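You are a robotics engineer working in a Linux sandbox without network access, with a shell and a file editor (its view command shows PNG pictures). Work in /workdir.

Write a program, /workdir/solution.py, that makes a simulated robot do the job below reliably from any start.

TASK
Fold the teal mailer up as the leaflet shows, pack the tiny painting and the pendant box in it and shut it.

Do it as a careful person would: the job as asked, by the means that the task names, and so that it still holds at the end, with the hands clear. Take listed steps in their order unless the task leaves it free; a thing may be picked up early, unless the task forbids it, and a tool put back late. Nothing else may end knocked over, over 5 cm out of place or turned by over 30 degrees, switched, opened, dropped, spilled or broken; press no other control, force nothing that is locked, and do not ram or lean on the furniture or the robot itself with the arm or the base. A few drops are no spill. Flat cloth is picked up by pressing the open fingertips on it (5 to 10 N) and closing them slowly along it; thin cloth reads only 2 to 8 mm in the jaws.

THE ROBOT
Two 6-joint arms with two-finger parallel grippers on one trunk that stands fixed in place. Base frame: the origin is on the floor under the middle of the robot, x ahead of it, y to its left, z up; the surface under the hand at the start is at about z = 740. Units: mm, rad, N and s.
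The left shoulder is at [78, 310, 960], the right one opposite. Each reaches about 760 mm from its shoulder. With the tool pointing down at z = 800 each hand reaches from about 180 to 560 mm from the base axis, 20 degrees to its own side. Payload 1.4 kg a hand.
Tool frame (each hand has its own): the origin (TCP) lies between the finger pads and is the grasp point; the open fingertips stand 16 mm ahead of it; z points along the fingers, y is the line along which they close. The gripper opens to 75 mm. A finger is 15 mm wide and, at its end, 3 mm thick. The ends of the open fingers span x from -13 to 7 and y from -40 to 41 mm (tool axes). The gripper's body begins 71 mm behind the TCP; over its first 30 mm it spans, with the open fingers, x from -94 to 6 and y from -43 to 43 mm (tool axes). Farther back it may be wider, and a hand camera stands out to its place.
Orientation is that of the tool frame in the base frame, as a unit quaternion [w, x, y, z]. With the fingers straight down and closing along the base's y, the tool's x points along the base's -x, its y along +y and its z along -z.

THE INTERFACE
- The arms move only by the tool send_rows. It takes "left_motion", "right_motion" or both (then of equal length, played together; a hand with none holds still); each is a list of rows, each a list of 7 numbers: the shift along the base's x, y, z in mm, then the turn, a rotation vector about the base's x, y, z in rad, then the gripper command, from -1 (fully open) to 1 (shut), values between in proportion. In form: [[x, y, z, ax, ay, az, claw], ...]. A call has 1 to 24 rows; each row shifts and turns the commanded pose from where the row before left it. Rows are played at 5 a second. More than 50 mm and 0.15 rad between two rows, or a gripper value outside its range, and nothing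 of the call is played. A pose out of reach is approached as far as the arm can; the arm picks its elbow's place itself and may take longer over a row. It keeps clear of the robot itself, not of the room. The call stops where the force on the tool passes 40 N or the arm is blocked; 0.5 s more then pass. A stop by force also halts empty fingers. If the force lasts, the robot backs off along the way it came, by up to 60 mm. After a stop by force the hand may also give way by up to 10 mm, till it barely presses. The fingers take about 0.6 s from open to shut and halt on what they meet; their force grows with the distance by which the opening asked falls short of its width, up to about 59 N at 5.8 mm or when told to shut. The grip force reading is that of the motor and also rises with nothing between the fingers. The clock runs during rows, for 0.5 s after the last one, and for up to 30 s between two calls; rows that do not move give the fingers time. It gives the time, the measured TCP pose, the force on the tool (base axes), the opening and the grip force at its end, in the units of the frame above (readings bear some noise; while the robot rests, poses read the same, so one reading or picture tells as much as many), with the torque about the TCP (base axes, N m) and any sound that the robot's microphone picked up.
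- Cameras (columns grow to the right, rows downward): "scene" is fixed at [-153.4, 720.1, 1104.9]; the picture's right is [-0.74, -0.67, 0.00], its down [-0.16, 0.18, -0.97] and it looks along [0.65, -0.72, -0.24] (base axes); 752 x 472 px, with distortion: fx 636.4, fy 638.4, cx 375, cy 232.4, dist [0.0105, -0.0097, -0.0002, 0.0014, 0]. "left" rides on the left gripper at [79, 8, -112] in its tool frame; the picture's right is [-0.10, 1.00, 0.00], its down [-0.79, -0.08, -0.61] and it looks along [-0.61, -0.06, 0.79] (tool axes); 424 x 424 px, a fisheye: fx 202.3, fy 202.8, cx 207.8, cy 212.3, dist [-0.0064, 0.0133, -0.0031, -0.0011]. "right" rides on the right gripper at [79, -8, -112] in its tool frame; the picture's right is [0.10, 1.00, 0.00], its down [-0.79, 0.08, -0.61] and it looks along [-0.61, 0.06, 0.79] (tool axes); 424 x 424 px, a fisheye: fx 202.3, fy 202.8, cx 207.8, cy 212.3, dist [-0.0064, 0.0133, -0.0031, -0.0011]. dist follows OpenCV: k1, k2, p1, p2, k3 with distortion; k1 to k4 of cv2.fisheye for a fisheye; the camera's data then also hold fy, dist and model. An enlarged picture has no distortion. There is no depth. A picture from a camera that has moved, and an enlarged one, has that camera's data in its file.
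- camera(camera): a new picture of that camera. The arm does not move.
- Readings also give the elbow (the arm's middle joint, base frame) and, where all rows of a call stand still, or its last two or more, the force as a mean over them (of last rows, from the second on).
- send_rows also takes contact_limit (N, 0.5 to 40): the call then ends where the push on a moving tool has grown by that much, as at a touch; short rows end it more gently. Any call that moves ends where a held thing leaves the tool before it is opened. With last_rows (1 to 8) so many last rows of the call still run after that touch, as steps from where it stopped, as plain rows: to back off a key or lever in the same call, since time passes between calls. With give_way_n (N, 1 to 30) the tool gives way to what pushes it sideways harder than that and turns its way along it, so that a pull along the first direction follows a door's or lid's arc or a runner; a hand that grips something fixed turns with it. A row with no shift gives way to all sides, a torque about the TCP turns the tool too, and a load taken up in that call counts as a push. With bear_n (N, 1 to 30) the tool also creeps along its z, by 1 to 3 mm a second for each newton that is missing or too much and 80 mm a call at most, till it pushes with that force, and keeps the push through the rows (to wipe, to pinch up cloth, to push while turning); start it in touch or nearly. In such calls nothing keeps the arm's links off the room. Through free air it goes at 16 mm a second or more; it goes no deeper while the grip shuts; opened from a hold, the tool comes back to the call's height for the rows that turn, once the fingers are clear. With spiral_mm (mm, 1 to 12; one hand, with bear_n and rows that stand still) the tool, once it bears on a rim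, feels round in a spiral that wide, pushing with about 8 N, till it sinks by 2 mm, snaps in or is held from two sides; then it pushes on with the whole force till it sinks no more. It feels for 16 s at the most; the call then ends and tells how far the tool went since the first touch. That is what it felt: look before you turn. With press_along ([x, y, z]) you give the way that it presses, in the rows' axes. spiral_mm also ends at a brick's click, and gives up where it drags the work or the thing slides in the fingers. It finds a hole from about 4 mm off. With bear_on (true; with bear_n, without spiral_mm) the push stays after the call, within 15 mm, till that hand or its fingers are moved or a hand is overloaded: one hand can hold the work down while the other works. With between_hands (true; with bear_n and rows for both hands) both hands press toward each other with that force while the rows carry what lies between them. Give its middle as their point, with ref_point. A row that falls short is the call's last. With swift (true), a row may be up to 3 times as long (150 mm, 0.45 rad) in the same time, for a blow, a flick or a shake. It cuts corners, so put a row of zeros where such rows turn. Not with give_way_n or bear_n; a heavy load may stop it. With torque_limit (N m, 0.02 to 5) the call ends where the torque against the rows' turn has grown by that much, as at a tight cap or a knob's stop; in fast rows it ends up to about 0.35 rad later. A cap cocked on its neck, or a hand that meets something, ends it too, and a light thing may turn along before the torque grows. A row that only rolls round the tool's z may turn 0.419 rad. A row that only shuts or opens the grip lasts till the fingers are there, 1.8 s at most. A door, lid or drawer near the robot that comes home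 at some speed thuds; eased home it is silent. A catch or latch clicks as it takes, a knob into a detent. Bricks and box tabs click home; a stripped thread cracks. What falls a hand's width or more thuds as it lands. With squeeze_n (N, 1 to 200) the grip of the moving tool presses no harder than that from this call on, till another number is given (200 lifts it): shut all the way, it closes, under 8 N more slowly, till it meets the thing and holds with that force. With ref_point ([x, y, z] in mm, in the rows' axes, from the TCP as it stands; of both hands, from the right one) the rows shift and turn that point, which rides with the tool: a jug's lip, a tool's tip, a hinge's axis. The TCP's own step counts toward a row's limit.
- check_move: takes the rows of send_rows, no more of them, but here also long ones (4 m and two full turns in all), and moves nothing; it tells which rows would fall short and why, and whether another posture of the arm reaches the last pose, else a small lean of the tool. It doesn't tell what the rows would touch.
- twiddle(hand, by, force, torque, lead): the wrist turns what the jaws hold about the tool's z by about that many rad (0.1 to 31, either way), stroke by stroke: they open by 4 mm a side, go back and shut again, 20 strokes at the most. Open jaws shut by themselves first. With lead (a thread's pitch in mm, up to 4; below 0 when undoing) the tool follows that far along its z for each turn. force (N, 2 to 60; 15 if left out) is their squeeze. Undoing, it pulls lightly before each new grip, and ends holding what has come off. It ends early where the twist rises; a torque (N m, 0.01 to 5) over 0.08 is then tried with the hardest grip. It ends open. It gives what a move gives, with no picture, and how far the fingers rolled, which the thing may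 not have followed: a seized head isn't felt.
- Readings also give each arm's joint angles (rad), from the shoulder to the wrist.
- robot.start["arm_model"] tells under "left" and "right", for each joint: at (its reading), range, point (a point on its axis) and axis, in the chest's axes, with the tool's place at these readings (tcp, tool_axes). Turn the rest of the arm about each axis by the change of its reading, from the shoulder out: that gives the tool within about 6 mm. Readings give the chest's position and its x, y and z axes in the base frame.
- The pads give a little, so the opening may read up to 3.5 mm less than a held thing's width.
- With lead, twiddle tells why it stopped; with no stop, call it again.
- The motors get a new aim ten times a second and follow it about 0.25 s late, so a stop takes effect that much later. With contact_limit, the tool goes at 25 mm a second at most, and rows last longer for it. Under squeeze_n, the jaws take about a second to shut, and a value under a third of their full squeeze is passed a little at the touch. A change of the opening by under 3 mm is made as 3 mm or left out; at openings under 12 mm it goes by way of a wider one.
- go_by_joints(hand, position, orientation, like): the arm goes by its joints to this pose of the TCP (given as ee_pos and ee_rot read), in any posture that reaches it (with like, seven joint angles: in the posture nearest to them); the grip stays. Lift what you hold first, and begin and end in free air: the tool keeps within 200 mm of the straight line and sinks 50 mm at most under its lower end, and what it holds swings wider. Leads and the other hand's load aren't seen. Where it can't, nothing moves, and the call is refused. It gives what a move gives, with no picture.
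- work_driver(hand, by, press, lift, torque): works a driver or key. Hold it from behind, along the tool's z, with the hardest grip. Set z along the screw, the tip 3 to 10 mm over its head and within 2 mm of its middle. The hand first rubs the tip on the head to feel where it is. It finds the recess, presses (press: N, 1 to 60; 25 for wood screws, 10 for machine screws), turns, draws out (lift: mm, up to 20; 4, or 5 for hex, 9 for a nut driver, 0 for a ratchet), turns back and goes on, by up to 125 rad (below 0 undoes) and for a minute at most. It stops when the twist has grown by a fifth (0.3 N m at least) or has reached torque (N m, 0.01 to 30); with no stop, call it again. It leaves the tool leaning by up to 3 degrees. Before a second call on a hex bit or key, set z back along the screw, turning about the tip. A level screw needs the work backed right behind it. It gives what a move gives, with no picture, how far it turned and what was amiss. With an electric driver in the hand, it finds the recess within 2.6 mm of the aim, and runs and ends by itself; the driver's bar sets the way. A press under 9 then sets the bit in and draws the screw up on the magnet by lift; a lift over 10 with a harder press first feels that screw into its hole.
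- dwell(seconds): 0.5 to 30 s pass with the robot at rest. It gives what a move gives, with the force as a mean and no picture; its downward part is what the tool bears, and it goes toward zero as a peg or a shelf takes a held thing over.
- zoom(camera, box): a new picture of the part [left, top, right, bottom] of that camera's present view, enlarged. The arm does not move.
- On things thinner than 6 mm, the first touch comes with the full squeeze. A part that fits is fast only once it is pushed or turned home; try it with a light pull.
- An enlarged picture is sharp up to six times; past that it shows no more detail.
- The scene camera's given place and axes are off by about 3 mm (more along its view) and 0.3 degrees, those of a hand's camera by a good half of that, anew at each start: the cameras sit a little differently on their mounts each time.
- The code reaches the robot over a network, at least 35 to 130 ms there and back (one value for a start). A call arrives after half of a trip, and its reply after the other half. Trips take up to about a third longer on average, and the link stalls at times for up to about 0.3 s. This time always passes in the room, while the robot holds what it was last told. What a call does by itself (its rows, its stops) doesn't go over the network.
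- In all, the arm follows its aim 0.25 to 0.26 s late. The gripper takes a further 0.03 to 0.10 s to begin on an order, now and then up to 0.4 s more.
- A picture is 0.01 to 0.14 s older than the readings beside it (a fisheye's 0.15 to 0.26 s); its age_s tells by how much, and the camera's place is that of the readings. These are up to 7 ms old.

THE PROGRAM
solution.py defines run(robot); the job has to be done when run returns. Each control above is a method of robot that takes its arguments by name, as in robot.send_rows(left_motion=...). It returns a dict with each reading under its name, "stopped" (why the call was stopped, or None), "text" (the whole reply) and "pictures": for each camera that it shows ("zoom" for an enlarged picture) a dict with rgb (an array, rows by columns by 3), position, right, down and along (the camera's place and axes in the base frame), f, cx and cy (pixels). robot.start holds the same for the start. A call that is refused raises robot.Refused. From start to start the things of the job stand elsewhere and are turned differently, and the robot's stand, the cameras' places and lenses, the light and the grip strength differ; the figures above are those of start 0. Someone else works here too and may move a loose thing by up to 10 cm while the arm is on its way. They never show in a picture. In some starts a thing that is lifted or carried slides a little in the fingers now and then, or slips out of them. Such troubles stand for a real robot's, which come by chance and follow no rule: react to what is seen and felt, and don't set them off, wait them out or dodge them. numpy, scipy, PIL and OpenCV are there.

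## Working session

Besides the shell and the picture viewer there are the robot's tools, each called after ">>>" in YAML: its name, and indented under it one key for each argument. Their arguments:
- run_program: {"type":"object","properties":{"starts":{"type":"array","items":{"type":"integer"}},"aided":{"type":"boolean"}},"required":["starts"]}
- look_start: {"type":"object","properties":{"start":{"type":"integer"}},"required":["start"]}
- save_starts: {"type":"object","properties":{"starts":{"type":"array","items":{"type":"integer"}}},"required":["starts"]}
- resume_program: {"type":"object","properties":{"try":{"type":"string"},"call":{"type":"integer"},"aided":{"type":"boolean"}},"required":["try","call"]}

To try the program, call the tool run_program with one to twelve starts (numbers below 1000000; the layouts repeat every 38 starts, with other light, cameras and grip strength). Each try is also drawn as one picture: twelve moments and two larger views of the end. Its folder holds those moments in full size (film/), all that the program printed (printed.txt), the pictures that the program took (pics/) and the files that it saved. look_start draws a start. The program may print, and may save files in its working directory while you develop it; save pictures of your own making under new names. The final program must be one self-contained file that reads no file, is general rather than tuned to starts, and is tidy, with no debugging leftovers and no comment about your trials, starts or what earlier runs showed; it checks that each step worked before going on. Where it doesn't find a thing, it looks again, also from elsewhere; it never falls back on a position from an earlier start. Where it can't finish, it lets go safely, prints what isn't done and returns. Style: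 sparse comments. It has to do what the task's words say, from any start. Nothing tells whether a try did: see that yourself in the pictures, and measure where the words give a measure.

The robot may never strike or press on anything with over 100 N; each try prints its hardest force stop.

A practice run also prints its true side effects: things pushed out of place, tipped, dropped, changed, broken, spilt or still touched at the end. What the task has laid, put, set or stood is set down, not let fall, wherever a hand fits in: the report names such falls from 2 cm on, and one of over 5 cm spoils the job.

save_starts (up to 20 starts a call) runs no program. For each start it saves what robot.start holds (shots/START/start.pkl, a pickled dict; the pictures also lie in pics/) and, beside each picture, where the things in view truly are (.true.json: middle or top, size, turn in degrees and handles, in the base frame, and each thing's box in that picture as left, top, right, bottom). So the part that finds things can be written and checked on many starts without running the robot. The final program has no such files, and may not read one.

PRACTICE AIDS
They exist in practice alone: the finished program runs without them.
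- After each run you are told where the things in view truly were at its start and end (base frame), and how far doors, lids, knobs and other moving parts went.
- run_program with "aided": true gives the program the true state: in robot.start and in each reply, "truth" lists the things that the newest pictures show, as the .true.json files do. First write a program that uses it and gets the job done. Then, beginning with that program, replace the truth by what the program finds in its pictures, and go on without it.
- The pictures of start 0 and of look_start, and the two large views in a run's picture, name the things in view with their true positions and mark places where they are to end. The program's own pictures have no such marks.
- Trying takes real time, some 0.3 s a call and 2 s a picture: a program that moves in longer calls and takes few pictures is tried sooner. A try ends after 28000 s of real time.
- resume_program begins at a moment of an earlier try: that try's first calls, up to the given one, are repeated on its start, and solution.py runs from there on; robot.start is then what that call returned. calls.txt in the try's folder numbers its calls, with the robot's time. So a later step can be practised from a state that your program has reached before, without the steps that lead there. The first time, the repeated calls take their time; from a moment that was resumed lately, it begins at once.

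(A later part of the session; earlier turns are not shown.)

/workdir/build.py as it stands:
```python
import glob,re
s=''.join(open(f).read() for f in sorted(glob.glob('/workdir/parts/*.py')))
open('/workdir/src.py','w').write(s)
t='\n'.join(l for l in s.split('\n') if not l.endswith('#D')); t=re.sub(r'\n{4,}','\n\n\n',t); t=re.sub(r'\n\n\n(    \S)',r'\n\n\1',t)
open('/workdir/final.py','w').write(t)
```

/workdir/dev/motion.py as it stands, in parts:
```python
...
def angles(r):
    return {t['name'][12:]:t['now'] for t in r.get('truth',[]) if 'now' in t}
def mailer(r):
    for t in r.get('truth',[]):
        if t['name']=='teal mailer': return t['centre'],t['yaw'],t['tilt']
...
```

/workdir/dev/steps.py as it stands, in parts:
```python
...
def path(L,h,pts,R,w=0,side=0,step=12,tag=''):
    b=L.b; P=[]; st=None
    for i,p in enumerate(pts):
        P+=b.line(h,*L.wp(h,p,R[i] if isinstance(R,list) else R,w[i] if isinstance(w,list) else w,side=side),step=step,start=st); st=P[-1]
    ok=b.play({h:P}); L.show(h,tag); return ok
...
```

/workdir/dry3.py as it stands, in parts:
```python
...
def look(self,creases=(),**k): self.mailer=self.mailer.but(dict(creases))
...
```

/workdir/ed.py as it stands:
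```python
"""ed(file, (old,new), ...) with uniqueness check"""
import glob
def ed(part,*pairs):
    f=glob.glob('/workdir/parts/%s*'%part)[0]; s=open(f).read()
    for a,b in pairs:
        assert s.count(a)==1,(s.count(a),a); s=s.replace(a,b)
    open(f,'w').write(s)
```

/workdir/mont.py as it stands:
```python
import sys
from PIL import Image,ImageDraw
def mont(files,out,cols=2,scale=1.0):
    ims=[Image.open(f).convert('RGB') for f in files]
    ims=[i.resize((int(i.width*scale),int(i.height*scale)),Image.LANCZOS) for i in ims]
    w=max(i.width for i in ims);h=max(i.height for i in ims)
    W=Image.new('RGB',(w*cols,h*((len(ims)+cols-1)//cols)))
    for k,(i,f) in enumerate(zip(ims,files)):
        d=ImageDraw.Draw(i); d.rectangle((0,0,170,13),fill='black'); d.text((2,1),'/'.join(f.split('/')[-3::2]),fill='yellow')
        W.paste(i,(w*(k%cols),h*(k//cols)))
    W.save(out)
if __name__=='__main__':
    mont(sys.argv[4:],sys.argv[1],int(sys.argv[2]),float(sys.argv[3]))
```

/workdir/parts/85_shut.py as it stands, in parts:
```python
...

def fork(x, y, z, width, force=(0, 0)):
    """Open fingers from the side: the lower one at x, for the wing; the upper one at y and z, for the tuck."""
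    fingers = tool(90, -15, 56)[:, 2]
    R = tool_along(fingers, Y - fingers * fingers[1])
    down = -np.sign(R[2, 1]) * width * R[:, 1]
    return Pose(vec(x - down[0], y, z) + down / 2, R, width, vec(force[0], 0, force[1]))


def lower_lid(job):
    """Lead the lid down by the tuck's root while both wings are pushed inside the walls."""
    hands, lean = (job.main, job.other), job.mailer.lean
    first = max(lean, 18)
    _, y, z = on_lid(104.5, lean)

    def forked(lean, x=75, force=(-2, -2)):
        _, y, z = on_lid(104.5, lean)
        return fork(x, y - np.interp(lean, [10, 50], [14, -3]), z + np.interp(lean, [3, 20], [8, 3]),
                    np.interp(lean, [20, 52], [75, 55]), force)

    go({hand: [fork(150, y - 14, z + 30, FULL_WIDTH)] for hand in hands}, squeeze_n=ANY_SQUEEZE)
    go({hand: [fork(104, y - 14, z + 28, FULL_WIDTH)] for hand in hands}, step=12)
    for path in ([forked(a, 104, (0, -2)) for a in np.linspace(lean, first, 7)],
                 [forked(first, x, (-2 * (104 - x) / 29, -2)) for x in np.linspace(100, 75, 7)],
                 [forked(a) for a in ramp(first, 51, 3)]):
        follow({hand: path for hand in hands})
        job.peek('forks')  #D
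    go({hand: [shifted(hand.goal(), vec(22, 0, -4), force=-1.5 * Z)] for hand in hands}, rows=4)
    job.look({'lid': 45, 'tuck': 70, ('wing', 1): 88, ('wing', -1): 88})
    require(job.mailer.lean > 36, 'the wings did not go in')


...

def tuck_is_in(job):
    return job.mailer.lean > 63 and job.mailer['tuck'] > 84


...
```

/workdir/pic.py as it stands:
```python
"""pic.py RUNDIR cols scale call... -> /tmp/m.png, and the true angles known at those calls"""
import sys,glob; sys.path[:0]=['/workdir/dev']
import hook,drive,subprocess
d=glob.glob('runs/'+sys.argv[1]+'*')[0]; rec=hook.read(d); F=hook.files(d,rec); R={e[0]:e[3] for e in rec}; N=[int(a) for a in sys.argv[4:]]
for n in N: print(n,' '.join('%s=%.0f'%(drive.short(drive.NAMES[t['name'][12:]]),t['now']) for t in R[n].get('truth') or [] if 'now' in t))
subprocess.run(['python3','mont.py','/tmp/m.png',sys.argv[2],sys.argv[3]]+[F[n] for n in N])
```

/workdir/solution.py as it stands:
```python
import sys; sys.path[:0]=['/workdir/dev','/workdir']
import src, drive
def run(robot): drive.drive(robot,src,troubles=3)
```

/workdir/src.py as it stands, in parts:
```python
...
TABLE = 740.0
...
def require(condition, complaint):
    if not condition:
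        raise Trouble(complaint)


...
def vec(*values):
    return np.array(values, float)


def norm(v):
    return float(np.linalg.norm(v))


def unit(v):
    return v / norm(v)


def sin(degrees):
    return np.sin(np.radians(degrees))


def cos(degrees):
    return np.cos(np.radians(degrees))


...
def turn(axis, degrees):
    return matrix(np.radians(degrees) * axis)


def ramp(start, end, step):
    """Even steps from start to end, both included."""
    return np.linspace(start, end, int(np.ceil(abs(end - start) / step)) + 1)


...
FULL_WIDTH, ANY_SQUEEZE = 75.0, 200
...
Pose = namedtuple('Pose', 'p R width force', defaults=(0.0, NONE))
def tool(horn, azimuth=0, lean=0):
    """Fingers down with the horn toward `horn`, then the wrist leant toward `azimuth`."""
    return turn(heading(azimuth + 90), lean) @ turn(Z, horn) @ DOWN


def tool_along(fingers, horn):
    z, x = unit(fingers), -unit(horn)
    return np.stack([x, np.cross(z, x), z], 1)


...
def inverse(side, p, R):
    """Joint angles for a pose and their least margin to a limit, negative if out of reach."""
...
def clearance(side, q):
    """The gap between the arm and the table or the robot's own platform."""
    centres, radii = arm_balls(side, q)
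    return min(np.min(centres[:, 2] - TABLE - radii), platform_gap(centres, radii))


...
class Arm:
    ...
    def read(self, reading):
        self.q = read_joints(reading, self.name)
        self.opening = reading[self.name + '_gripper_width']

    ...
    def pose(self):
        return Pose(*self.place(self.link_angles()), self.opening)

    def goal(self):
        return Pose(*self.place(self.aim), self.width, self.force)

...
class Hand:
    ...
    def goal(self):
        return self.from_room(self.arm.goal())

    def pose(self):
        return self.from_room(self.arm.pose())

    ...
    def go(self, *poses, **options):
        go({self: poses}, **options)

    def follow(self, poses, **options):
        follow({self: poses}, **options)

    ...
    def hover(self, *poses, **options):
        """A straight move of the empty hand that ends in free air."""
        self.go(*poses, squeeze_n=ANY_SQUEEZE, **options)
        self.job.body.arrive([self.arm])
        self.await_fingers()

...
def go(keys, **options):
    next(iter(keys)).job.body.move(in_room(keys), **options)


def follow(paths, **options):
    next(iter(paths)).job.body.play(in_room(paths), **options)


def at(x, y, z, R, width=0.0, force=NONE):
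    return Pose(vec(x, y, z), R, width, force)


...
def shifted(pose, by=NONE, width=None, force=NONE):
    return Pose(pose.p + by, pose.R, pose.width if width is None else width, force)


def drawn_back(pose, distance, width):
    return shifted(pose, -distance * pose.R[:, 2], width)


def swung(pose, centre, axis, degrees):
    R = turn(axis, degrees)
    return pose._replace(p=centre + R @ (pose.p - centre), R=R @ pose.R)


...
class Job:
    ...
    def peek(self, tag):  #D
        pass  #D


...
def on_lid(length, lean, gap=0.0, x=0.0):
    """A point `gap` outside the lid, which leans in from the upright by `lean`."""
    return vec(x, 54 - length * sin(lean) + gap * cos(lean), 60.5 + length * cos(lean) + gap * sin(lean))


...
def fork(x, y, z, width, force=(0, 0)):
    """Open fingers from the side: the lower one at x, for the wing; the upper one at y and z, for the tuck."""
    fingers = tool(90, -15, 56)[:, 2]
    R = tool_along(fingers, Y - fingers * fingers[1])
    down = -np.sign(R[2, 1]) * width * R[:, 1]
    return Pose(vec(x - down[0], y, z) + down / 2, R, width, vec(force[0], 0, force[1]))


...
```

```bash
cd /workdir && for s in 56 57 65; do echo "--- $s"; sed -n '/== shut_lid/,$p' runs/077_start$s/log.txt | cut -c1-230 | head -40; done
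```

```text
--- 56
579 == shut_lid t=833
583   peek forks d[-1 -1 -0] t0 tuck=80 lid=15 i-=92 | L[ 82  12 132] e[ 0  1 -1] w75 R[ 82   9 132] e[ 0 -2 -1] w75
585   peek forks d[3 -1 1] t0 tuck=78 w+=96 lid=18 w-=95 | L[ 53   9 131] e[ 0 -2 -2] w75 R[ 55   8 130] e[ 1 -4 -3] w75
587   peek forks d[7 -2 -0] t0 tuck=62 w+=102 lid=46 w-=103 | L[ 52 -28 109] e[-7 -4  3] w56 R[ 54 -28 110] e[-5 -4  3] w56
592   look [432, 1, -93] t0 w+=88 lid=48 w-=88 | err 3.1 0.4 -0.4 
599   look [434, 3, -93] t0 tuck=60 | err 2.3 0.4 -0.8 
606   look [434, 3, -93] t0 tuck=65 | err 1.1 1.1 -0.7 
613   look [434, 3, -93] t0  | err 1.1 -0.2 -0.6 
618   peek bent d[-1 0 1] t0 tuck=101 | L[  6  -4 104] e[ 5 -6 -3] w74 R[ 85 -13  62] e[ 1 -3 -2] w0
622   look [434, 3, -93] t0  | err 2.7 -0.2 -0.6 
628   peek entered d[1 -1 -1] t0 tuck=120 | L[  3 -13 100] e[ 3 15  3] w43 R[ 84 -14  62] e[ 0 -2 -2] w0
632   look [438, 2, -95] t0  | err 0.5 -0.7 -0.6 tuck+24
636   peek entered d[-0 2 1] t0 tuck=104 lid=68 | L[  3 -33  79] e[ 1 14  6] w48 R[ 83 -13  62] e[ 0 -2 -2] w0
640   look [438, 3, -95] t0  | err 0.9 -1.3 -0.7 tuck+8
642   peek freed d[-1 1 1] t0  | L[  2 -38  82] e[-1 13 -3] w75 R[ 83 -13  61] e[ 0 -2 -3] w0
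644   peek lowered d[-1 1 1] t0 tuck=95 lid=84 | L[  1 -42  68] e[-1 12  1] w75 R[ 83 -14  61] e[ 0 -3 -3] w0
653   look [438, 3, -95] t0  | err 1.6 0.7 -0.4 tuck+5
665   look [438, 2, -95] t0  | err 2.5 1.3 -0.5 
END 665 t=928
--- 57
555 == shut_lid t=833
559   peek forks d[-2 -1 -0] t0 w+=60 lid=14 tuck=81 | R[ 82   9 131] e[ 0 -2 -2] w75 L[ 82   9 133] e[ 0 -2  0] w75
561   peek forks d[0 -0 -0] t0 w+=97 w-=97 | R[ 53   6 130] e[ 0 -5 -3] w75 L[ 52   7 132] e[-2 -4 -1] w75
563   peek forks d[10 -0 1] t0 w-=100 lid=41 tuck=79 | R[ 52 -33 106] e[-7 -9 -1] w55 L[ 52 -32 109] e[-7 -8  3] w54
568   look [437, 3, -88] t0 w+=87 w-=87 lid=38 tuck=82 | err 1.9 0.5 -0.1 
575   look [438, 2, -88] t0 tuck=80 | err 1.1 0.9 0.0 
582   look [440, 3, -89] t0  | err 1.2 0.7 0.1 
589   look [440, 3, -89] t0  | err 0.8 1.1 0.1 
594   peek bent d[-1 -1 -0] t0 lid=36 tuck=105 | R[  7   8 121] e[12 -2 -1] w75 L[ 84 -14  62] e[ 0 -4 -2] w0
598   look [440, 3, -89] t0  | err 2.1 0.2 -0.1 
604   peek entered d[-3 -0 0] t0 t+=95 i-=86 w+=69 t-=95 w-=75 lid=26 tuck=131 | R[ -4   1 109] e[-8 40 29] w44 L[ 85 -14  62] e[ 0 -3 -2] w0
608   look [439, 3, -89] t0 w+=67 | err 0.6 1.9 -0.2 tuck-15
612   peek entered d[-10 -5 -6] t0 w+=61 w-=67 tuck=126 | R[  0  -3 101] e[-16  46  43] w46 L[ 82 -13  62] e[-1 -4 -2] w0
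616   look [430, 0, -95] t0 w-=65 | err -1.4 2.7 0.1 w++28 back-3 w-+23 lid+7 tuck-23
TROUBLE the tuck missed the inside of the front wall shut_lid:2031 tuck_in:2008 require:23
617   peek trouble d[1 -3 -0] t0 w+=60 | R[ -3   9 101] e[-20  45  43] w46 L[ 84 -10  62] e[-2 -4 -2] w0
617    trouble the tuck missed the inside of the front wall
631   look [395, -5, -92] t0 w+=58 w-=61 | err 0.8 1.0 0.5 w++30 w-+27
632 == shut_lid t=912
636   peek forks d[3 -1 -1] t0 w+=60 w-=62 lid=24 tuck=76 | R[ 85   2 126] e[ 2 -5 -5] w75 L[ 80   3 127] e[-3 -4 -3] w72
638   peek forks d[7 -3 -2] t0 w+=100 w-=95 lid=25 | R[ 55   2 125] e[ 1 -5 -6] w72 L[ 51   3 127] e[-2 -4 -4] w72
640   peek forks d[15 -3 -2] t0 w+=86 w-=86 lid=36 tuck=91 | R[ 57 -29 103] e[-2 -5 -3] w55 L[ 55 -28 104] e[-4 -4 -2] w57
645   look [413, -7, -92] t0 w+=60 w-=61 | err 1.7 0.8 -0.4 w++28 w-+27
TROUBLE the wings did not go in shut_lid:2030 lower_lid:1963 require:23
646   peek trouble d[-2 -1 0] t0  | R[ 81 -44 100] e[ 1 -2 -3] w55 L[ 85 -46  97] e[ 3 -1 -6] w57
646    trouble the wings did not go in
660   look [413, -7, -92] t0  | err 0.3 1.2 -0.3 w++28
661 == shut_lid t=949
665   peek forks d[5 -1 -2] t0 w+=62 lid=24 tuck=76 | R[ 84   0 125] e[ 2 -8 -6] w75 L[ 81   6 126] e[-2 -2 -5] w75
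667   peek forks d[8 -2 -2] t0 w+=96 w-=94 | R[ 55   2 125] e[ 1 -7 -6] w75 L[ 53   6 127] e[-1 -3 -4] w75
669   peek forks d[15 -2 -2] t0 w+=83 w-=83 lid=30 tuck=96 | R[ 57 -31 102] e[-2 -7 -4] w54 L[ 55 -28 104] e[-4 -4 -3] w56
674   look [430, -9, -93] t0 w+=60 w-=61 | err 3.0 1.0 -0.4 w++28 w-+27
TROUBLE the wings did not go in shut_lid:2030 lower_lid:1963 require:23
675   peek trouble d[-3 -1 0] t0  | R[ 84 -45  98] e[ 3 -2 -5] w54 L[ 85 -47  97] e[ 3 -2 -6] w56
STOPPED 675
--- 65
599 == shut_lid t=877
603   peek forks d[-0 -1 -0] t0 tuck=83 lid=13 | L[ 81   8 131] e[-2 -3 -1] w75 R[ 82  10 131] e[ 0 -1 -2] w75
605   peek forks d[4 -2 -0] t0 tuck=81 w+=95 lid=15 w-=90 | L[ 55   8 130] e[ 2 -3 -2] w75 R[ 55   9 130] e[ 2 -2 -3] w75
607   peek forks d[12 -2 1] t0 tuck=76 w+=101 lid=44 w-=98 | L[ 53 -32 105] e[-6 -8 -2] w55 R[ 55 -29 106] e[-4 -5 -1] w54
612   look [447, -2, -92] t0 tuck=78 w+=87 lid=41 w-=87 | err 1.8 -0.4 0.3 
619   look [448, -2, -92] t0 tuck=76 back=91 | err 1.1 -0.0 0.3 
626   look [449, -3, -91] t0  | err -0.0 1.0 -0.4 
633   look [449, -3, -91] t0  | err 0.3 0.0 -0.3 
638   peek bent d[-0 -0 0] t0 tuck=100 | L[  9   3 118] e[14 -7  1] w74 R[ 86 -15  60] e[ 2 -4 -4] w0
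642   look [449, -3, -91] t0  | err 1.9 -0.9 -0.3 
648   peek entered d[9 -2 -7] t0 tuck=90 lid=61 | L[  7 -20  94] e[22  4 -2] w43 R[ 85 -14  61] e[ 2 -2 -3] w0
652   look [460, -6, -98] t0  | err 0.3 -2.1 0.1 
656   peek entered d[6 -1 -2] t0 tuck=78 lid=81 front=91 | L[  6 -31  70] e[ 22 -29 -14] w38 R[ 83 -13  61] e[ 2 -1 -3] w0
660   look [466, -9, -100] t0  | err 1.4 -0.3 -0.3 
TROUBLE the tuck missed the inside of the front wall shut_lid:2031 tuck_in:2008 require:23
661   peek trouble d[-1 0 0] t0  | L[  4 -39  70] e[ 20 -31 -15] w38 R[ 83 -17  61] e[ 2  0 -3] w0
661    trouble the tuck missed the inside of the front wall
675   look [469, -11, -103] t0 tuck=60 | err 2.4 1.5 0.5 
676 == shut_lid t=955
680   peek forks d[-1 -2 1] t0  | L[ 91 -37  82] e[ 3 -2 -9] w55 R[ 92 -41  83] e[ 4 -5 -7] w55
682   peek forks d[3 0 1] t0 w-=89 | L[ 72 -36  81] e[ 12  -1 -10] w55 R[ 71 -36  79] e[ 12  -1 -11] w55
684   peek forks d[9 -2 -0] t4  | L[ 70 -25  92] e[ 11  -1 -15] w55 R[ 72 -26  85] e[ 13  -1 -21] w55
689   look [477, -11, -103] t0  | err 2.1 0.3 0.1 
696   look [477, -11, -103] t0 lid=61 | err 2.3 0.7 0.1 
703   look [477, -11, -103] t0  | err 1.8 0.3 -0.0 
710   look [477, -11, -103] t0  | err 1.0 0.1 0.1 
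715   peek bent d[5 -0 -2] t0 tuck=92 lid=63 | L[ 7 -9 83] e[ 8 -1  0] w75 R[ 86 -12  60] e[ 1 -3 -4] w0
719   look [483, -11, -105] t0  | err 1.5 -0.8 -0.3 
725   peek entered d[13 -4 -5] t0 tuck=76 lid=67 | L[  4 -16  95] e[10 -9 -9] w42 R[ 86 -12  60] e[ 1  0 -4] w0
729   look [498, -16, -110] t0  | err 0.6 0.0 -0.3 
733   peek entered d[9 -5 -7] t0 lid=81 | L[  3 -27  74] e[  6 -28 -17] w38 R[ 88 -19  60] e[ 1  1 -4] w0
737   look [529, -33, -121] t0 tuck=68 lid=77 | err 1.6 -1.3 -0.1 t+-86 i+-83
TROUBLE the tuck missed the inside of the front wall shut_lid:2031 tuck_in:2008 require:23
738   peek trouble d[-2 1 0] t0  | L[ -1 -42  82] e[ 3 -7 -9] w37 R[117 -47  15] e[ 26  -7 -49] w0
738    trouble the tuck missed the inside of the front wall
752   look [530, -33, -121] t0 tuck=60 lid=60 | err 2.4 0.4 0.0 
753 == shut_lid t=1035
TROUBLE the left hand cannot reach shut_lid:2030 lower_lid:1954 go:1033 move:355
754   peek trouble d[-2 -0 -0] t0  | L[ 208 -303  200] e[ 1 -1  0] w0 R[304   7 204] e[-3 -1  4] w0
STOPPED 754
```

```bash
cd /workdir && python3 pic.py 077_start65 3 0.7 603 605 607 638 648 656 && cp /tmp/m.png /tmp/m65.png && python3 pic.py 077_start56 3 0.7 583 585 587 618 628 636
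```

```text
603 w+=60 w-=59 t-=92 t+=91 tuck=83 lid=13 o-=90 o+=90 i+=88 i-=88 be+=90 be-=90 fe-=90
605 w+=95 w-=90 tuck=81 t-=92 t+=91 lid=15 i-=88 i+=88 o-=90 o+=90 be-=90 be+=90 fe-=90
607 w+=101 w-=98 tuck=76 t-=92 t+=91 fe-=90 fe+=90 lid=44 i-=88 i+=88 o-=90 o+=90 front=90
638 t+=91 w+=88 lid=41 tuck=100 o+=90 fe+=90 i+=88 be+=90 w-=87 t-=92 front=90 back=91 i-=88
648 t+=91 w+=89 tuck=90 o+=90 lid=61 i+=88 fe+=90 be+=90 front=90 w-=88 t-=92 fe-=90 i-=88
656 t+=91 w+=88 tuck=78 o+=90 i+=88 fe+=90 lid=81 front=91 be+=90 w-=89 t-=92 fe-=90
583 w-=56 w+=59 t+=88 t-=87 tuck=80 lid=15 o+=90 i+=91 o-=90 i-=92 be+=90 be-=90
585 w-=95 w+=96 tuck=78 t-=87 lid=18 t+=88 i-=92 i+=91 o-=90 o+=90 be-=90 be+=90
587 w-=103 w+=102 tuck=62 t-=87 t+=88 lid=46 fe+=90 fe-=90 i-=92 i+=91 o-=90 o+=90
618 t+=88 w+=89 lid=49 tuck=101 o+=90 i+=91 fe+=90 be+=90 w-=88 t-=87 front=90 back=91
628 tuck=120 t+=88 w+=89 lid=50 o+=90 i+=91 fe+=90 be+=90 w-=88 front=90 t-=87 back=91
636 tuck=104 t+=88 w+=89 lid=68 o+=90 i+=91 fe+=90 front=90 be+=90 w-=88 t-=87 fe-=90
```

View /tmp/m65.png

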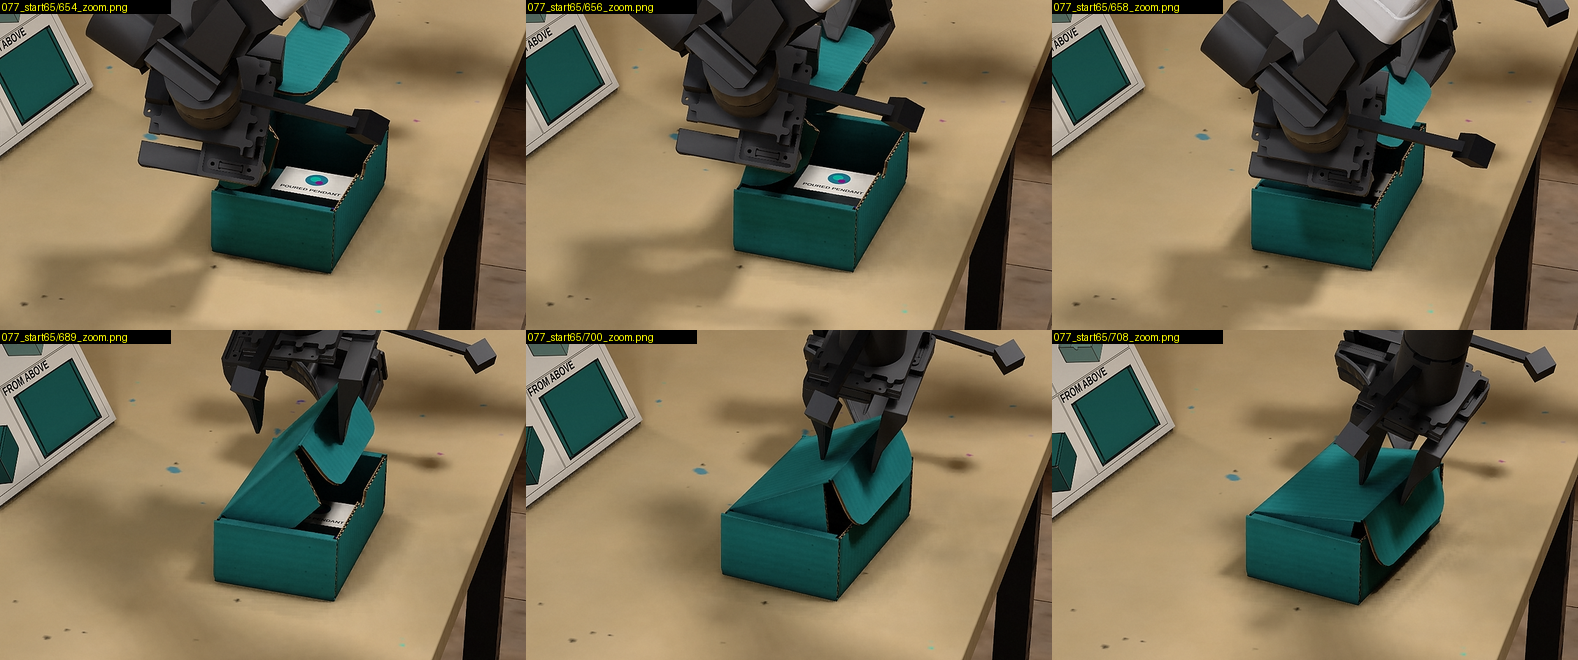

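View /tmp/m.png

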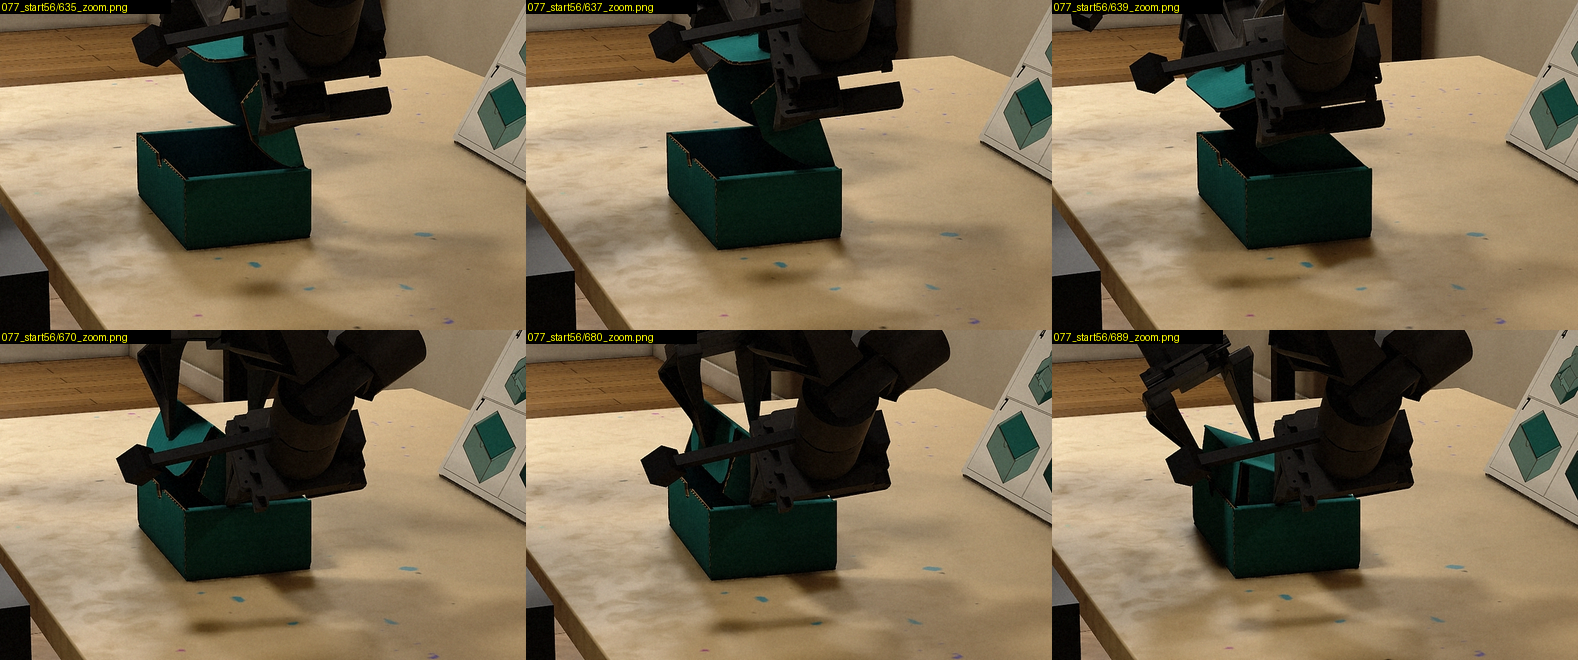

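```bash
cd /workdir && cat dry3.py; cat > /tmp/r.py <<'E'
import sys; sys.path[:0]=['/workdir/dev','/workdir']
from src import *
import src as S
def over(lean,bend,a,b=30,side=22):
    angle=lean+bend
    rear=on_lid(104.5-a,lean,2,4)
    front=on_lid(104.5,lean,x=4)+b*vec(0,-sin(angle),cos(angle))+2*vec(0,cos(angle),sin(angle))
    down=np.cross(unit(rear-front),X)
    R=tool_along(down*cos(side)-X*sin(side),-X*cos(side)-down*sin(side))
    return Pose((front+rear)/2-2*down,R,norm(rear-front)),np.degrees(np.arctan2(*(rear-front)[:0:-1]))
def room(pose,x,yaw=-90):
    ax=turn(Z,yaw)
    return vec(x,0,TABLE)+ax@pose.p,ax@pose.R
for a in (26,30,36):
  for lb in ((38,78),(45,78),(50,60),(50,78),(52,122),(70,112),(70,45),(84,45)):
    p,t=over(*lb,a)
    print(a,lb,'tilt %.0f w %.0f'%(t,p.width),np.rint(p.p),[round(inverse(-1,*room(p,x,yw))[1],2) for x in (410,430,455) for yw in(-96,-84)], [round(inverse(-1,*room(drawn_back(p,30,0),x))[1],2) for x in (430,455)])
print('forks')
def forked(lean, x=75, force=(-2, -2)):
    _, y, z = on_lid(104.5, lean)
    return fork(x, y - np.interp(lean, [10, 50], [14, -3]), z + np.interp(lean, [3, 20], [8, 3]),75, force)
for a in (0,10,20,30,36):
    p=swung(forked(18),on_lid(0,0),X,a)
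    o=[]
    for x in(410,430,455):
        q,m=inverse(-1,*room(p,x)); o.append((round(m,2),round(clearance(-1,q))))
    print(a,np.rint(p.p),o,np.rint(p.p+37.5*p.R[:,1]),np.rint(p.p-37.5*p.R[:,1]),np.round(q,2))
E
python3 /tmp/r.py
```

```text
"""offline reach check of the stages with a perfect robot"""
import sys; sys.path[:0]=['/workdir/dev','/workdir']
import src as S, hook, pickle, numpy as np, traceback
from src import *
np.set_printoptions(precision=1,suppress=True,linewidth=200)
class Fake:
    def __init__(s): s.start=pickle.load(open('shots/5/start.pkl','rb'))
def make(x,yaw,edge=290,leaf=760):
    job=Job(Fake()); job.mailer=blank_at(vec(x,0,TABLE),yaw); t=job.table=Table.__new__(Table); t.edge=edge; t.room=distance_to((GRID[...,0]>=leaf)&(np.abs(GRID[...,1])<200)); return job
W={}; S.GOODS_NOW=False; S.agreement=lambda *a:0
def send(self,commands,**o):
    for i in range(len(next(iter(commands.values())))):
        B={}
        for a in self.arms:
            q=commands[a][i][0] if a in commands else a.command; B[a]=arm_balls(a.side,q)
            W['reach']=min(W.get('reach',9),inverse(a.side,*forward(a.side,q))[1]); W['plat']=min(W.get('plat',999),platform_gap(*B[a])); W['table']=min(W.get('table',999),(B[a][0][2:,2]-TABLE-B[a][1][2:]).min())
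            W['xmax']=max(W.get('xmax',0),(B[a][0][:,0]+B[a][1]).max())
        (c,r),(d,s)=B.values(); W['gap']=min(W.get('gap',999),(np.linalg.norm(c[:,None]-d,axis=-1)-r[:,None]-s).min()); W['rows']=W.get('rows',0)+1
    for a in self.arms: a.q=a.aim+BACKLASH*a.way; a.opening=a.width if a.width else (47 if S.GOODS_NOW else 3)
S.Body.arrive=lambda s,a:None; S.Body.send=send; S.Body.wait=lambda s,t:None
def look(self,creases=(),**k): self.mailer=self.mailer.but(dict(creases))
S.Job.look=look; S.spot_item=lambda job,name,near=None: job.items[name]
if __name__=='__main__':
  for x,yaw,edge,leaf in eval(sys.argv[1]):
    job=make(x,yaw,edge,leaf); job.stand_back(); job.items={'painting':Item('painting',vec(520,400,TABLE),0),'pendant box':Item('pendant box',vec(520,-400,TABLE),0)}; print(x,yaw)
    for f in [f for t in TASKS[2:] for f in t.steps]:
        W.clear(); S.GOODS_NOW=f.__name__=='pack'
        try: f(job)
        except Trouble as e: print('TROUBLE',e,traceback.format_exc().splitlines()[3:7])
        if W: print('  %-18s'%f.__name__,' '.join('%s %.2f'%kv if kv[0]=='reach' else '%s %.0f'%kv for kv in W.items()))
26 (38, 78) tilt -10 w 46 [  4. -15. 130.] [np.float64(0.5), np.float64(0.36), np.float64(0.43), np.float64(0.28), np.float64(0.29), np.float64(0.15)] [np.float64(0.24), np.float64(0.11)]
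26 (45, 78) tilt -3 w 46 [  4. -23. 121.] [np.float64(0.7), np.float64(0.6), np.float64(0.65), np.float64(0.55), np.float64(0.58), np.float64(0.47)] [np.float64(0.51), np.float64(0.43)]
26 (50, 60) tilt -8 w 51 [  4. -30. 118.] [np.float64(0.62), np.float64(0.5), np.float64(0.57), np.float64(0.44), np.float64(0.49), np.float64(0.35)] [np.float64(0.4), np.float64(0.31)]
26 (50, 78) tilt 2 w 46 [  4. -28. 114.] [np.float64(0.84), np.float64(0.76), np.float64(0.79), np.float64(0.72), np.float64(0.74), np.float64(0.65)] [np.float64(0.67), np.float64(0.61)]
26 (52, 122) tilt 30 w 31 [  4. -21. 105.] [np.float64(1.02), np.float64(0.95), np.float64(1.08), np.float64(1.01), np.float64(1.16), np.float64(1.02)] [np.float64(1.0), np.float64(1.08)]
26 (70, 112) tilt 41 w 35 [  4. -33.  79.] [np.float64(0.81), np.float64(0.7), np.float64(0.86), np.float64(0.75), np.float64(0.93), np.float64(0.83)] [np.float64(0.74), np.float64(0.8)]
26 (70, 45) tilt 4 w 53 [  4. -46.  89.] [np.float64(0.99), np.float64(0.93), np.float64(0.95), np.float64(0.89), np.float64(0.9), np.float64(0.83)] [np.float64(0.84), np.float64(0.79)]
26 (84, 45) tilt 18 w 53 [  4. -50.  64.] [np.float64(1.03), np.float64(0.98), np.float64(1.1), np.float64(1.05), np.float64(1.19), np.float64(1.08)] [np.float64(1.04), np.float64(1.13)]
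30 (38, 78) tilt -13 w 49 [  4. -14. 128.] [np.float64(0.42), np.float64(0.27), np.float64(0.35), np.float64(0.17), np.float64(0.18), np.float64(-0.03)] [np.float64(0.14), np.float64(-0.1)]
30 (45, 78) tilt -6 w 49 [  4. -21. 119.] [np.float64(0.64), np.float64(0.52), np.float64(0.58), np.float64(0.46), np.float64(0.49), np.float64(0.37)] [np.float64(0.42), np.float64(0.33)]
30 (50, 60) tilt -10 w 54 [  4. -28. 117.] [np.float64(0.58), np.float64(0.44), np.float64(0.51), np.float64(0.38), np.float64(0.42), np.float64(0.27)] [np.float64(0.34), np.float64(0.24)]
30 (50, 78) tilt -1 w 49 [  4. -26. 112.] [np.float64(0.77), np.float64(0.68), np.float64(0.73), np.float64(0.63), np.float64(0.66), np.float64(0.56)] [np.float64(0.59), np.float64(0.53)]
30 (52, 122) tilt 23 w 33 [  4. -19. 103.] [np.float64(1.11), np.float64(1.07), np.float64(1.18), np.float64(1.07), np.float64(1.22), np.float64(1.03)] [np.float64(1.13), np.float64(1.14)]
30 (70, 112) tilt 36 w 37 [  4. -31.  79.] [np.float64(0.88), np.float64(0.78), np.float64(0.93), np.float64(0.84), np.float64(1.0), np.float64(0.91)] [np.float64(0.82), np.float64(0.89)]
30 (70, 45) tilt 3 w 57 [  4. -44.  89.] [np.float64(0.96), np.float64(0.89), np.float64(0.92), np.float64(0.85), np.float64(0.86), np.float64(0.79)] [np.float64(0.8), np.float64(0.75)]
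30 (84, 45) tilt 16 w 57 [  4. -48.  64.] [np.float64(1.06), np.float64(1.01), np.float64(1.13), np.float64(1.09), np.float64(1.22), np.float64(1.08)] [np.float64(1.08), np.float64(1.17)]
36 (38, 78) tilt -17 w 54 [  4. -12. 126.] [np.float64(0.32), np.float64(0.13), np.float64(0.23), np.float64(-0.0), np.float64(0.04), np.float64(-0.19)] [np.float64(-0.05), np.float64(-0.2)]
36 (45, 78) tilt -10 w 54 [  4. -19. 117.] [np.float64(0.55), np.float64(0.41), np.float64(0.48), np.float64(0.34), np.float64(0.35), np.float64(0.22)] [np.float64(0.31), np.float64(0.19)]
36 (50, 60) tilt -13 w 59 [  4. -26. 115.] [np.float64(0.51), np.float64(0.36), np.float64(0.44), np.float64(0.28), np.float64(0.32), np.float64(0.16)] [np.float64(0.25), np.float64(0.12)]
36 (50, 78) tilt -5 w 54 [  4. -24. 110.] [np.float64(0.69), np.float64(0.58), np.float64(0.64), np.float64(0.52), np.float64(0.56), np.float64(0.44)] [np.float64(0.49), np.float64(0.41)]
36 (52, 122) tilt 15 w 36 [  4. -17. 102.] [np.float64(1.11), np.float64(1.08), np.float64(1.08), np.float64(1.05), np.float64(1.04), np.float64(1.0)] [np.float64(0.99), np.float64(0.95)]
36 (70, 112) tilt 29 w 41 [  4. -28.  78.] [np.float64(0.97), np.float64(0.89), np.float64(1.03), np.float64(0.96), np.float64(1.11), np.float64(1.03)] [np.float64(0.94), np.float64(1.02)]
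36 (70, 45) tilt 0 w 63 [  4. -41.  88.] [np.float64(0.92), np.float64(0.84), np.float64(0.87), np.float64(0.79), np.float64(0.81), np.float64(0.73)] [np.float64(0.75), np.float64(0.69)]
36 (84, 45) tilt 14 w 63 [  4. -45.  64.] [np.float64(1.1), np.float64(1.06), np.float64(1.17), np.float64(1.11), np.float64(1.21), np.float64(1.07)] [np.float64(1.13), np.float64(1.13)]
forks
0 [ 54.  11. 133.] [(np.float64(0.73), 127), (np.float64(0.72), 127), (np.float64(0.71), 127)] [ 32.  11. 163.] [ 75.  11. 102.] [0.22 0.59 1.8  0.15 0.75 0.61]
10 [ 54.  -1. 124.] [(np.float64(0.78), 118), (np.float64(0.77), 118), (np.float64(0.75), 118)] [ 32.  -6. 154.] [75.  5. 94.] [ 0.24  0.51  2.02 -0.15  0.79  0.59]
20 [ 54. -11. 114.] [(np.float64(0.65), 101), (np.float64(0.74), 107), (np.float64(0.8), 107)] [ 32. -22. 143.] [75. -0. 85.] [ 0.26  0.48  2.2  -0.45  0.83  0.56]
30 [ 54. -19. 102.] [(np.float64(0.51), 81), (np.float64(0.59), 81), (np.float64(0.7), 81)] [ 32. -35. 128.] [75. -4. 75.] [ 0.28  0.5   2.35 -0.77  0.87  0.53]
36 [ 54. -23.  94.] [(np.float64(0.44), 60), (np.float64(0.49), 60), (np.float64(0.56), 60)] [ 32. -41. 119.] [75. -5. 69.] [ 0.29  0.55  2.42 -0.97  0.9   0.5 ]
```

```bash
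cd /workdir
python3 - <<'E'
import re
s=open('parts/85_shut.py').read()
a=s.index('def fork('); b=s.index('def tuck_is_in')
new='''def fork(lean, x, force=(0, 0)):
    """Open fingers from the side: the lower one at x, for the wing, and the upper one on the tuck's root."""
    fingers = tool(90, -15, 56)[:, 2]
    R = tool_along(fingers, Y - fingers * fingers[1])
    down = -np.sign(R[2, 1]) * FULL_WIDTH * R[:, 1]
    root = on_lid(104.5, lean, x=x - down[0]) + vec(0, np.interp(lean, [5, 18], [-14, -8]), np.interp(lean, [3, 20], [8, 3]))
    return Pose(root + down / 2, R, FULL_WIDTH, vec(force[0], 0, force[1]))


def lower_lid(job):
    """Lead the lid down by the tuck's root while both wings are pushed inside the walls."""
    hands, lean = (job.main, job.other), job.mailer.lean
    first = max(lean, 18)
    go({hand: [shifted(fork(lean, 150), 22 * Z)] for hand in hands}, squeeze_n=ANY_SQUEEZE)
    go({hand: [shifted(fork(lean, 104), 20 * Z)] for hand in hands}, step=12)
    push = [fork(first, x, (-2 * t, -2)) for x, t in np.linspace((100, 0.15), (75, 1), 7)]
    push = [pose._replace(p=pose.p - 0.5 * i * Y) for i, pose in enumerate(push)]
    for path in ([fork(a, 104, (0, -2)) for a in np.linspace(lean, first, 7)], push,
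                 [swung(push[-1], on_lid(0, 0), X, a) for a in ramp(0, 48 - first, 3)]):
        follow({hand: path for hand in hands})
        job.peek('forks')  #D
    go({hand: [shifted(hand.goal(), vec(22, 0, -2), force=-1.5 * Z)] for hand in hands}, rows=4)
    job.look({'lid': 47, 'tuck': 75, ('wing', 1): 88, ('wing', -1): 88})
    require(job.mailer.lean > 36, 'the wings did not go in')
    if job.mailer.lean < 46:
        go({hand: [swung(hand.goal(), on_lid(0, 0), X, 50 - job.mailer.lean)] for hand in hands}, rows=4)
        job.look()


def over_ridge(lean, bend, press=0.0):
    """One fingertip on the lid and one on the tuck, each on the same spot whatever the angles."""
    angle = lean + bend
    rear = on_lid(74, lean, 2, 4)
    front = on_lid(104.5, lean, x=4) + 30 * vec(0, -sin(angle), cos(angle)) + 2 * vec(0, cos(angle), sin(angle))
    down = np.cross(unit(rear - front), X)
    R = tool_along(down * cos(22) - X * sin(22), -X * cos(22) - down * sin(22))
    return Pose((front + rear) / 2 - 2 * down, R, norm(rear - front), -press * Z)


def take_ridge(job):
    """The main hand takes the lid over from the other."""
    main, other = job.main, job.other
    main.go(shifted(main.goal(), vec(55, 0, 14)), rows=3)
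    above = shifted(over_ridge(50, 70), 42 * Z, 60)
    main.hover(above._replace(p=vec(110, -15, 175)), above)
    job.look()
    grip = over_ridge(job.mailer.lean, job.mailer['tuck'], 1.0)
    main.go(shifted(grip, 12 * Z, grip.width + 4), shifted(grip, width=grip.width + 4), grip, rows=3)
    job.peek('taken')  #D
    other.hover(shifted(other.goal(), vec(60, 0, 12)), at(200, -40, 150, tool(180, -10, 45)), rows=3)


def tuck_in(job):
    """Squeeze the tuck under the lid, and lower it behind the front wall."""
    main = job.main
    job.peek('alone')  #D
    main.follow([over_ridge(*way) for way in np.linspace((job.mailer.lean, job.mailer['tuck'], 1.5), (52, 122, 2.5), 12)])
    job.peek('bent')  #D
    main.follow([over_ridge(*way) for way in np.linspace((53, 122, 2.7), (62, 120, 3), 5)])
    job.peek('entering')  #D
    main.follow([over_ridge(*way) for way in np.linspace((64, 119, 3), (72, 112, 3), 5)])
    job.peek('entered')  #D
    main.follow([over_ridge(*way) for way in np.linspace((72, 106, 3), (72, 50, 2), 8)])
    job.peek('freed')  #D
    main.follow([over_ridge(lean, 50, 3.5) for lean in range(74, 85, 2)])
    job.peek('lowered')  #D
    main.hover(shifted(main.goal(), 50 * Z), rows=3)
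    job.look({'lid': 80, 'tuck': 95})


'''
s=s[:a]+new+s[b:]
s=s.replace("""        lower_lid(job)
        tuck_in(job)
    require(tuck_is_in(job), 'the tuck came out again')""","""        lower_lid(job)
        take_ridge(job)
        tuck_in(job)
    require(tuck_is_in(job), 'the tuck missed the inside of the front wall')""")
open('parts/85_shut.py','w').write(s)
E
python3 - <<'E'
import sys; sys.path.insert(0,'/workdir')
from ed import ed
ed('60',("loose = shifted(here, width=min(here.width + 20 * (here.width > 0.7), FULL_WIDTH))","loose = shifted(here, width=FULL_WIDTH if here.width > 25 else here.width + 20 * (here.width > 0.7))"))
E
python3 build.py && python3 dry3.py "[(395,0,290,760)]" && grep -n "== shut_lid" runs/077*/log.txt | cut -c1-60; sed -i 's/troubles=3/troubles=1/' solution.py
```

```text
395 0
  lift_lid_end       reach 0.49 plat 115 table -25 xmax 500 gap 202 rows 69
  fold_back          reach 0.33 plat 115 table -25 xmax 526 gap 29 rows 80
  fold_front         reach 0.33 plat 39 table -10 xmax 526 gap 15 rows 136
  fold_first_ears    reach 0.38 plat 29 table 2 xmax 613 gap 92 rows 150
  fold_second_ears   reach 0.52 plat 50 table 2 xmax 614 gap 92 rows 137
  stand_walls_up     reach 0.45 plat 87 table 6 xmax 533 gap 38 rows 108
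  close_first_side   reach 0.60 plat 80 table 8 xmax 497 gap 20 rows 246
  close_second_side  reach 0.51 plat 70 table 11 xmax 505 gap 23 rows 286
  pack               reach 0.77 plat 101 table 43 xmax 570 gap 125 rows 191
  crease_wings       reach 0.37 plat 112 table 103 xmax 570 gap 54 rows 75
  crease_tuck        reach 0.32 plat 68 table 30 xmax 556 gap 30 rows 85
  shut_lid           reach 0.35 plat 96 table 54 xmax 546 gap 66 rows 166
runs/077_start56/log.txt:110:579 == shut_lid t=833
runs/077_start57/log.txt:103:555 == shut_lid t=833
runs/077_start57/log.txt:121:632 == shut_lid t=912
runs/077_start57/log.txt:130:661 == shut_lid t=949
runs/077_start58/log.txt:101:541 == shut_lid t=835
runs/077_start59/log.txt:116:632 == shut_lid t=875
runs/077_start60/log.txt:106:567 == shut_lid t=836
runs/077_start60/log.txt:124:644 == shut_lid t=912
runs/077_start61/log.txt:101:549 == shut_lid t=827
runs/077_start61/log.txt:119:626 == shut_lid t=905
runs/077_start61/log.txt:137:703 == shut_lid t=982
runs/077_start63/log.txt:115:620 == shut_lid t=891
runs/077_start65/log.txt:109:599 == shut_lid t=877
runs/077_start65/log.txt:127:676 == shut_lid t=955
runs/077_start65/log.txt:145:753 == shut_lid t=1035
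```

>>> resume_program:
  try: "077_start65"
  call: 599
  aided: true

```text
start 65: the program ran to its end; ended at 930 s after 47 calls; force stops 0; side effects: none; picture: runs/078_start65/film.png
truly, at the start (base frame, mm): teal mailer middle [550.0, 79.0, 741.0], turned 47.0 degrees; tiny painting middle [580.0, 404.0, 748.0], turned -61.0 degrees; teal mailer inside top [547.0, 82.0, 743.0], turned 47.0 degrees; pendant box middle [597.0, -239.0, 749.0], turned 179.0 degrees; teal mailer tuck flap middle [371.0, 245.0, 741.0], turned to -0.0 degrees (shut 90.0, open 0.0); teal mailer right lid wing middle [495.0, 264.0, 741.0], turned to 0.0 degrees (shut 90.0, open 0.0); teal mailer lid middle [429.0, 192.0, 741.0], turned to -0.0 degrees (shut 90.0, open 0.0)
truly, at the end (base frame, mm): teal mailer middle [444.0, 4.0, 741.0], turned -92.0 degrees; tiny painting middle [445.0, 38.0, 751.0], turned -3.0 degrees; pendant box middle [437.0, -28.0, 752.0], turned 177.0 degrees; teal mailer tuck flap middle [382.0, 7.0, 842.0], turned to 52.5 degrees (shut 90.0, open 0.0); teal mailer lid middle [451.0, 4.0, 826.0], turned to 59.0 degrees (shut 90.0, open 0.0); teal mailer front wall middle [390.0, 7.0, 771.0], turned to 89.6 degrees (shut 90.0, open 0.0); teal mailer left lid wing middle [443.0, 82.0, 808.0], turned to 88.2 degrees (shut 90.0, open 0.0); teal mailer left wall top middle [448.0, 90.0, 800.0], turned to 91.6 degrees (shut 90.0, open 0.0); teal mailer right lid wing middle [437.0, -73.0, 808.0], turned to 88.2 degrees (shut 90.0, open 0.0); teal mailer left front ear middle [417.0, 91.0, 770.0], turned to 89.5 degrees (shut 90.0, open 0.0); teal mailer right wall top middle [440.0, -81.0, 800.0], turned to 90.9 degrees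 (shut 90.0, open 0.0); teal mailer left inner wall middle [448.0, 86.0, 771.0], turned to 87.7 degrees (shut 90.0, open 0.0); teal mailer left outer wall middle [448.0, 93.0, 771.0], turned to 89.5 degrees (shut 90.0, open 0.0); teal mailer right inner wall middle [441.0, -77.0, 771.0], turned to 88.4 degrees (shut 90.0, open 0.0); teal mailer back wall middle [497.0, 2.0, 771.0], turned to 91.3 degrees (shut 90.0, open 0.0); teal mailer right outer wall middle [440.0, -84.0, 771.0], turned to 89.5 degrees (shut 90.0, open 0.0)
truly, parts that move: teal mailer tuck flap turns from 90 (shut) to 0 (open) degrees: -0 at the start, -2 to 96.5 on the way, 52.5 at the end; teal mailer right lid wing turns from 90 (shut) to 0 (open) degrees: 0 at the start, 0 to 102.7 on the way, 88.2 at the end; teal mailer lid turns from 90 (shut) to 0 (open) degrees: -0 at the start, -13.2 to 84.9 on the way, 59 at the end; teal mailer left lid wing turns from 90 (shut) to 0 (open) degrees: 0 at the start, -0.2 to 100.8 on the way, 88.2 at the end; teal mailer back wall turns from 90 (shut) to 0 (open) degrees: -0 at the start, -0 to 137.4 on the way, 91.3 at the end; teal mailer right back ear turns from 90 (shut) to 0 (open) degrees: 0 at the start, -5.4 to 137.6 on the way, 89.5 at the end; teal mailer left back ear turns from 90 (shut) to 0 (open) degrees: 0 at the start, -5.4 to 140.5 on the way, 89.5 at the end; teal mailer left inner wall turns from 90 (shut) to 0 (open) degrees: 0 at the start, 0 to 105.8 on the way, 87.7 at the end
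```

```bash
cd /workdir; cat runs/078_start65/log.txt | cut -c1-200; python3 pic.py 078_start65 3 0.7 $(grep -E "peek (taken|alone|bent|entering|entered|freed)" runs/078_start65/log.txt | cut -d' ' -f1)
```

```text
resumed /workdir/runs/077_start65/state_599.key.npy 0.0
599 == shut_lid t=877
603   peek forks d[-0 -1 -0] t0 tuck=85 lid=12 | L[ 81  11 132] e[-1 -3 -1] w75 R[ 82  12 131] e[-1 -2 -1] w75
605   peek forks d[5 -2 -0] t0 tuck=80 w+=94 lid=16 w-=92 | L[ 54   6 130] e[ 0 -4 -3] w75 R[ 56   7 130] e[ 2 -3 -3] w75
607   peek forks d[6 -2 -0] t0 tuck=74 w+=98 lid=45 w-=95 | L[ 51 -31  93] e[ -3 -12  -8] w75 R[ 52 -28  94] e[-1 -8 -7] w75
612   look [437, -1, -93] t0 tuck=81 w+=87 w-=87 | err 0.6 0.4 0.2 w+-87
617   look [438, -1, -93] t0 tuck=83 | err -0.2 -0.4 0.1 
624   look [439, 0, -93] t0 lid=48 back=91 | err 0.4 0.2 -0.2 
626   peek taken d[-0 -0 0] t0  | L[  4 -27 113] e[ 0 -4 -1] w46 R[ 76 -40  80] e[ 0 -3 -5] w75
629   peek alone d[1 -0 0] t0 tuck=82 | L[  5 -28 112] e[ 1 -4 -1] w46 R[200 -39 150] e[0 1 0] w0
631   peek bent d[11 -1 -1] t0 tuck=72 lid=67 | L[  7 -34  92] e[  3 -15 -12] w31 R[200 -39 151] e[0 1 1] w0
633   peek entering d[12 -1 -1] t0 tuck=69 lid=74 | L[  7 -39  78] e[  3 -13 -12] w34 R[199 -39 151] e[-1  1  1] w0
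635   peek entered d[12 -1 -1] t0 tuck=66 lid=81 w-=89 | L[  7 -41  66] e[  3 -10 -10] w37 R[199 -38 151] e[-1  2  1] w0
637   peek freed d[15 -1 -1] t0 tuck=56 lid=73 | L[  6 -38  82] e[ 2  6 -2] w56 R[199 -38 152] e[-1  2  2] w0
639   peek lowered d[6 2 0] t0 tuck=52 lid=85 | L[  8 -52  61] e[ 4 -5 -2] w56 R[199 -37 152] e[-1  3  2] w0
645   look [445, 2, -92] t0 lid=59 | err 0.3 0.7 -0.6 
TROUBLE the tuck missed the inside of the front wall shut_lid:2015 require:23
646   peek trouble d[-0 -1 1] t0  | L[  3 -53 112] e[ 2  0 -1] w56 R[202 -45 152] e[-1  3  2] w0
STOPPED 646
626 tuck=82 w+=88 lid=49 t+=91 fe+=90 o+=90 i+=88 w-=88 be+=90 front=90 t-=92 i-=88 fe-=90
629 tuck=82 lid=49 w-=88 front=90 t-=92 w+=88 t+=91 i-=88 fe-=90 back=91 o-=90 be-=90 i+=88
631 tuck=72 lid=67 front=90 w-=88 t-=92 fe-=90 w+=88 i-=88 t+=91 o-=90 fe+=90 back=91 i+=88
633 tuck=69 front=90 lid=74 w-=89 t-=92 fe-=90 i-=88 w+=89 o-=90 t+=91 fe+=90 i+=88 back=91
635 tuck=66 front=90 lid=81 fe-=90 w-=89 t-=92 i-=88 o-=90 w+=89 fe+=90 t+=91 i+=88 back=91
637 tuck=56 lid=73 front=90 w-=88 t-=92 fe-=90 i-=88 w+=88 o-=90 t+=91 fe+=90 i+=88 back=91
```

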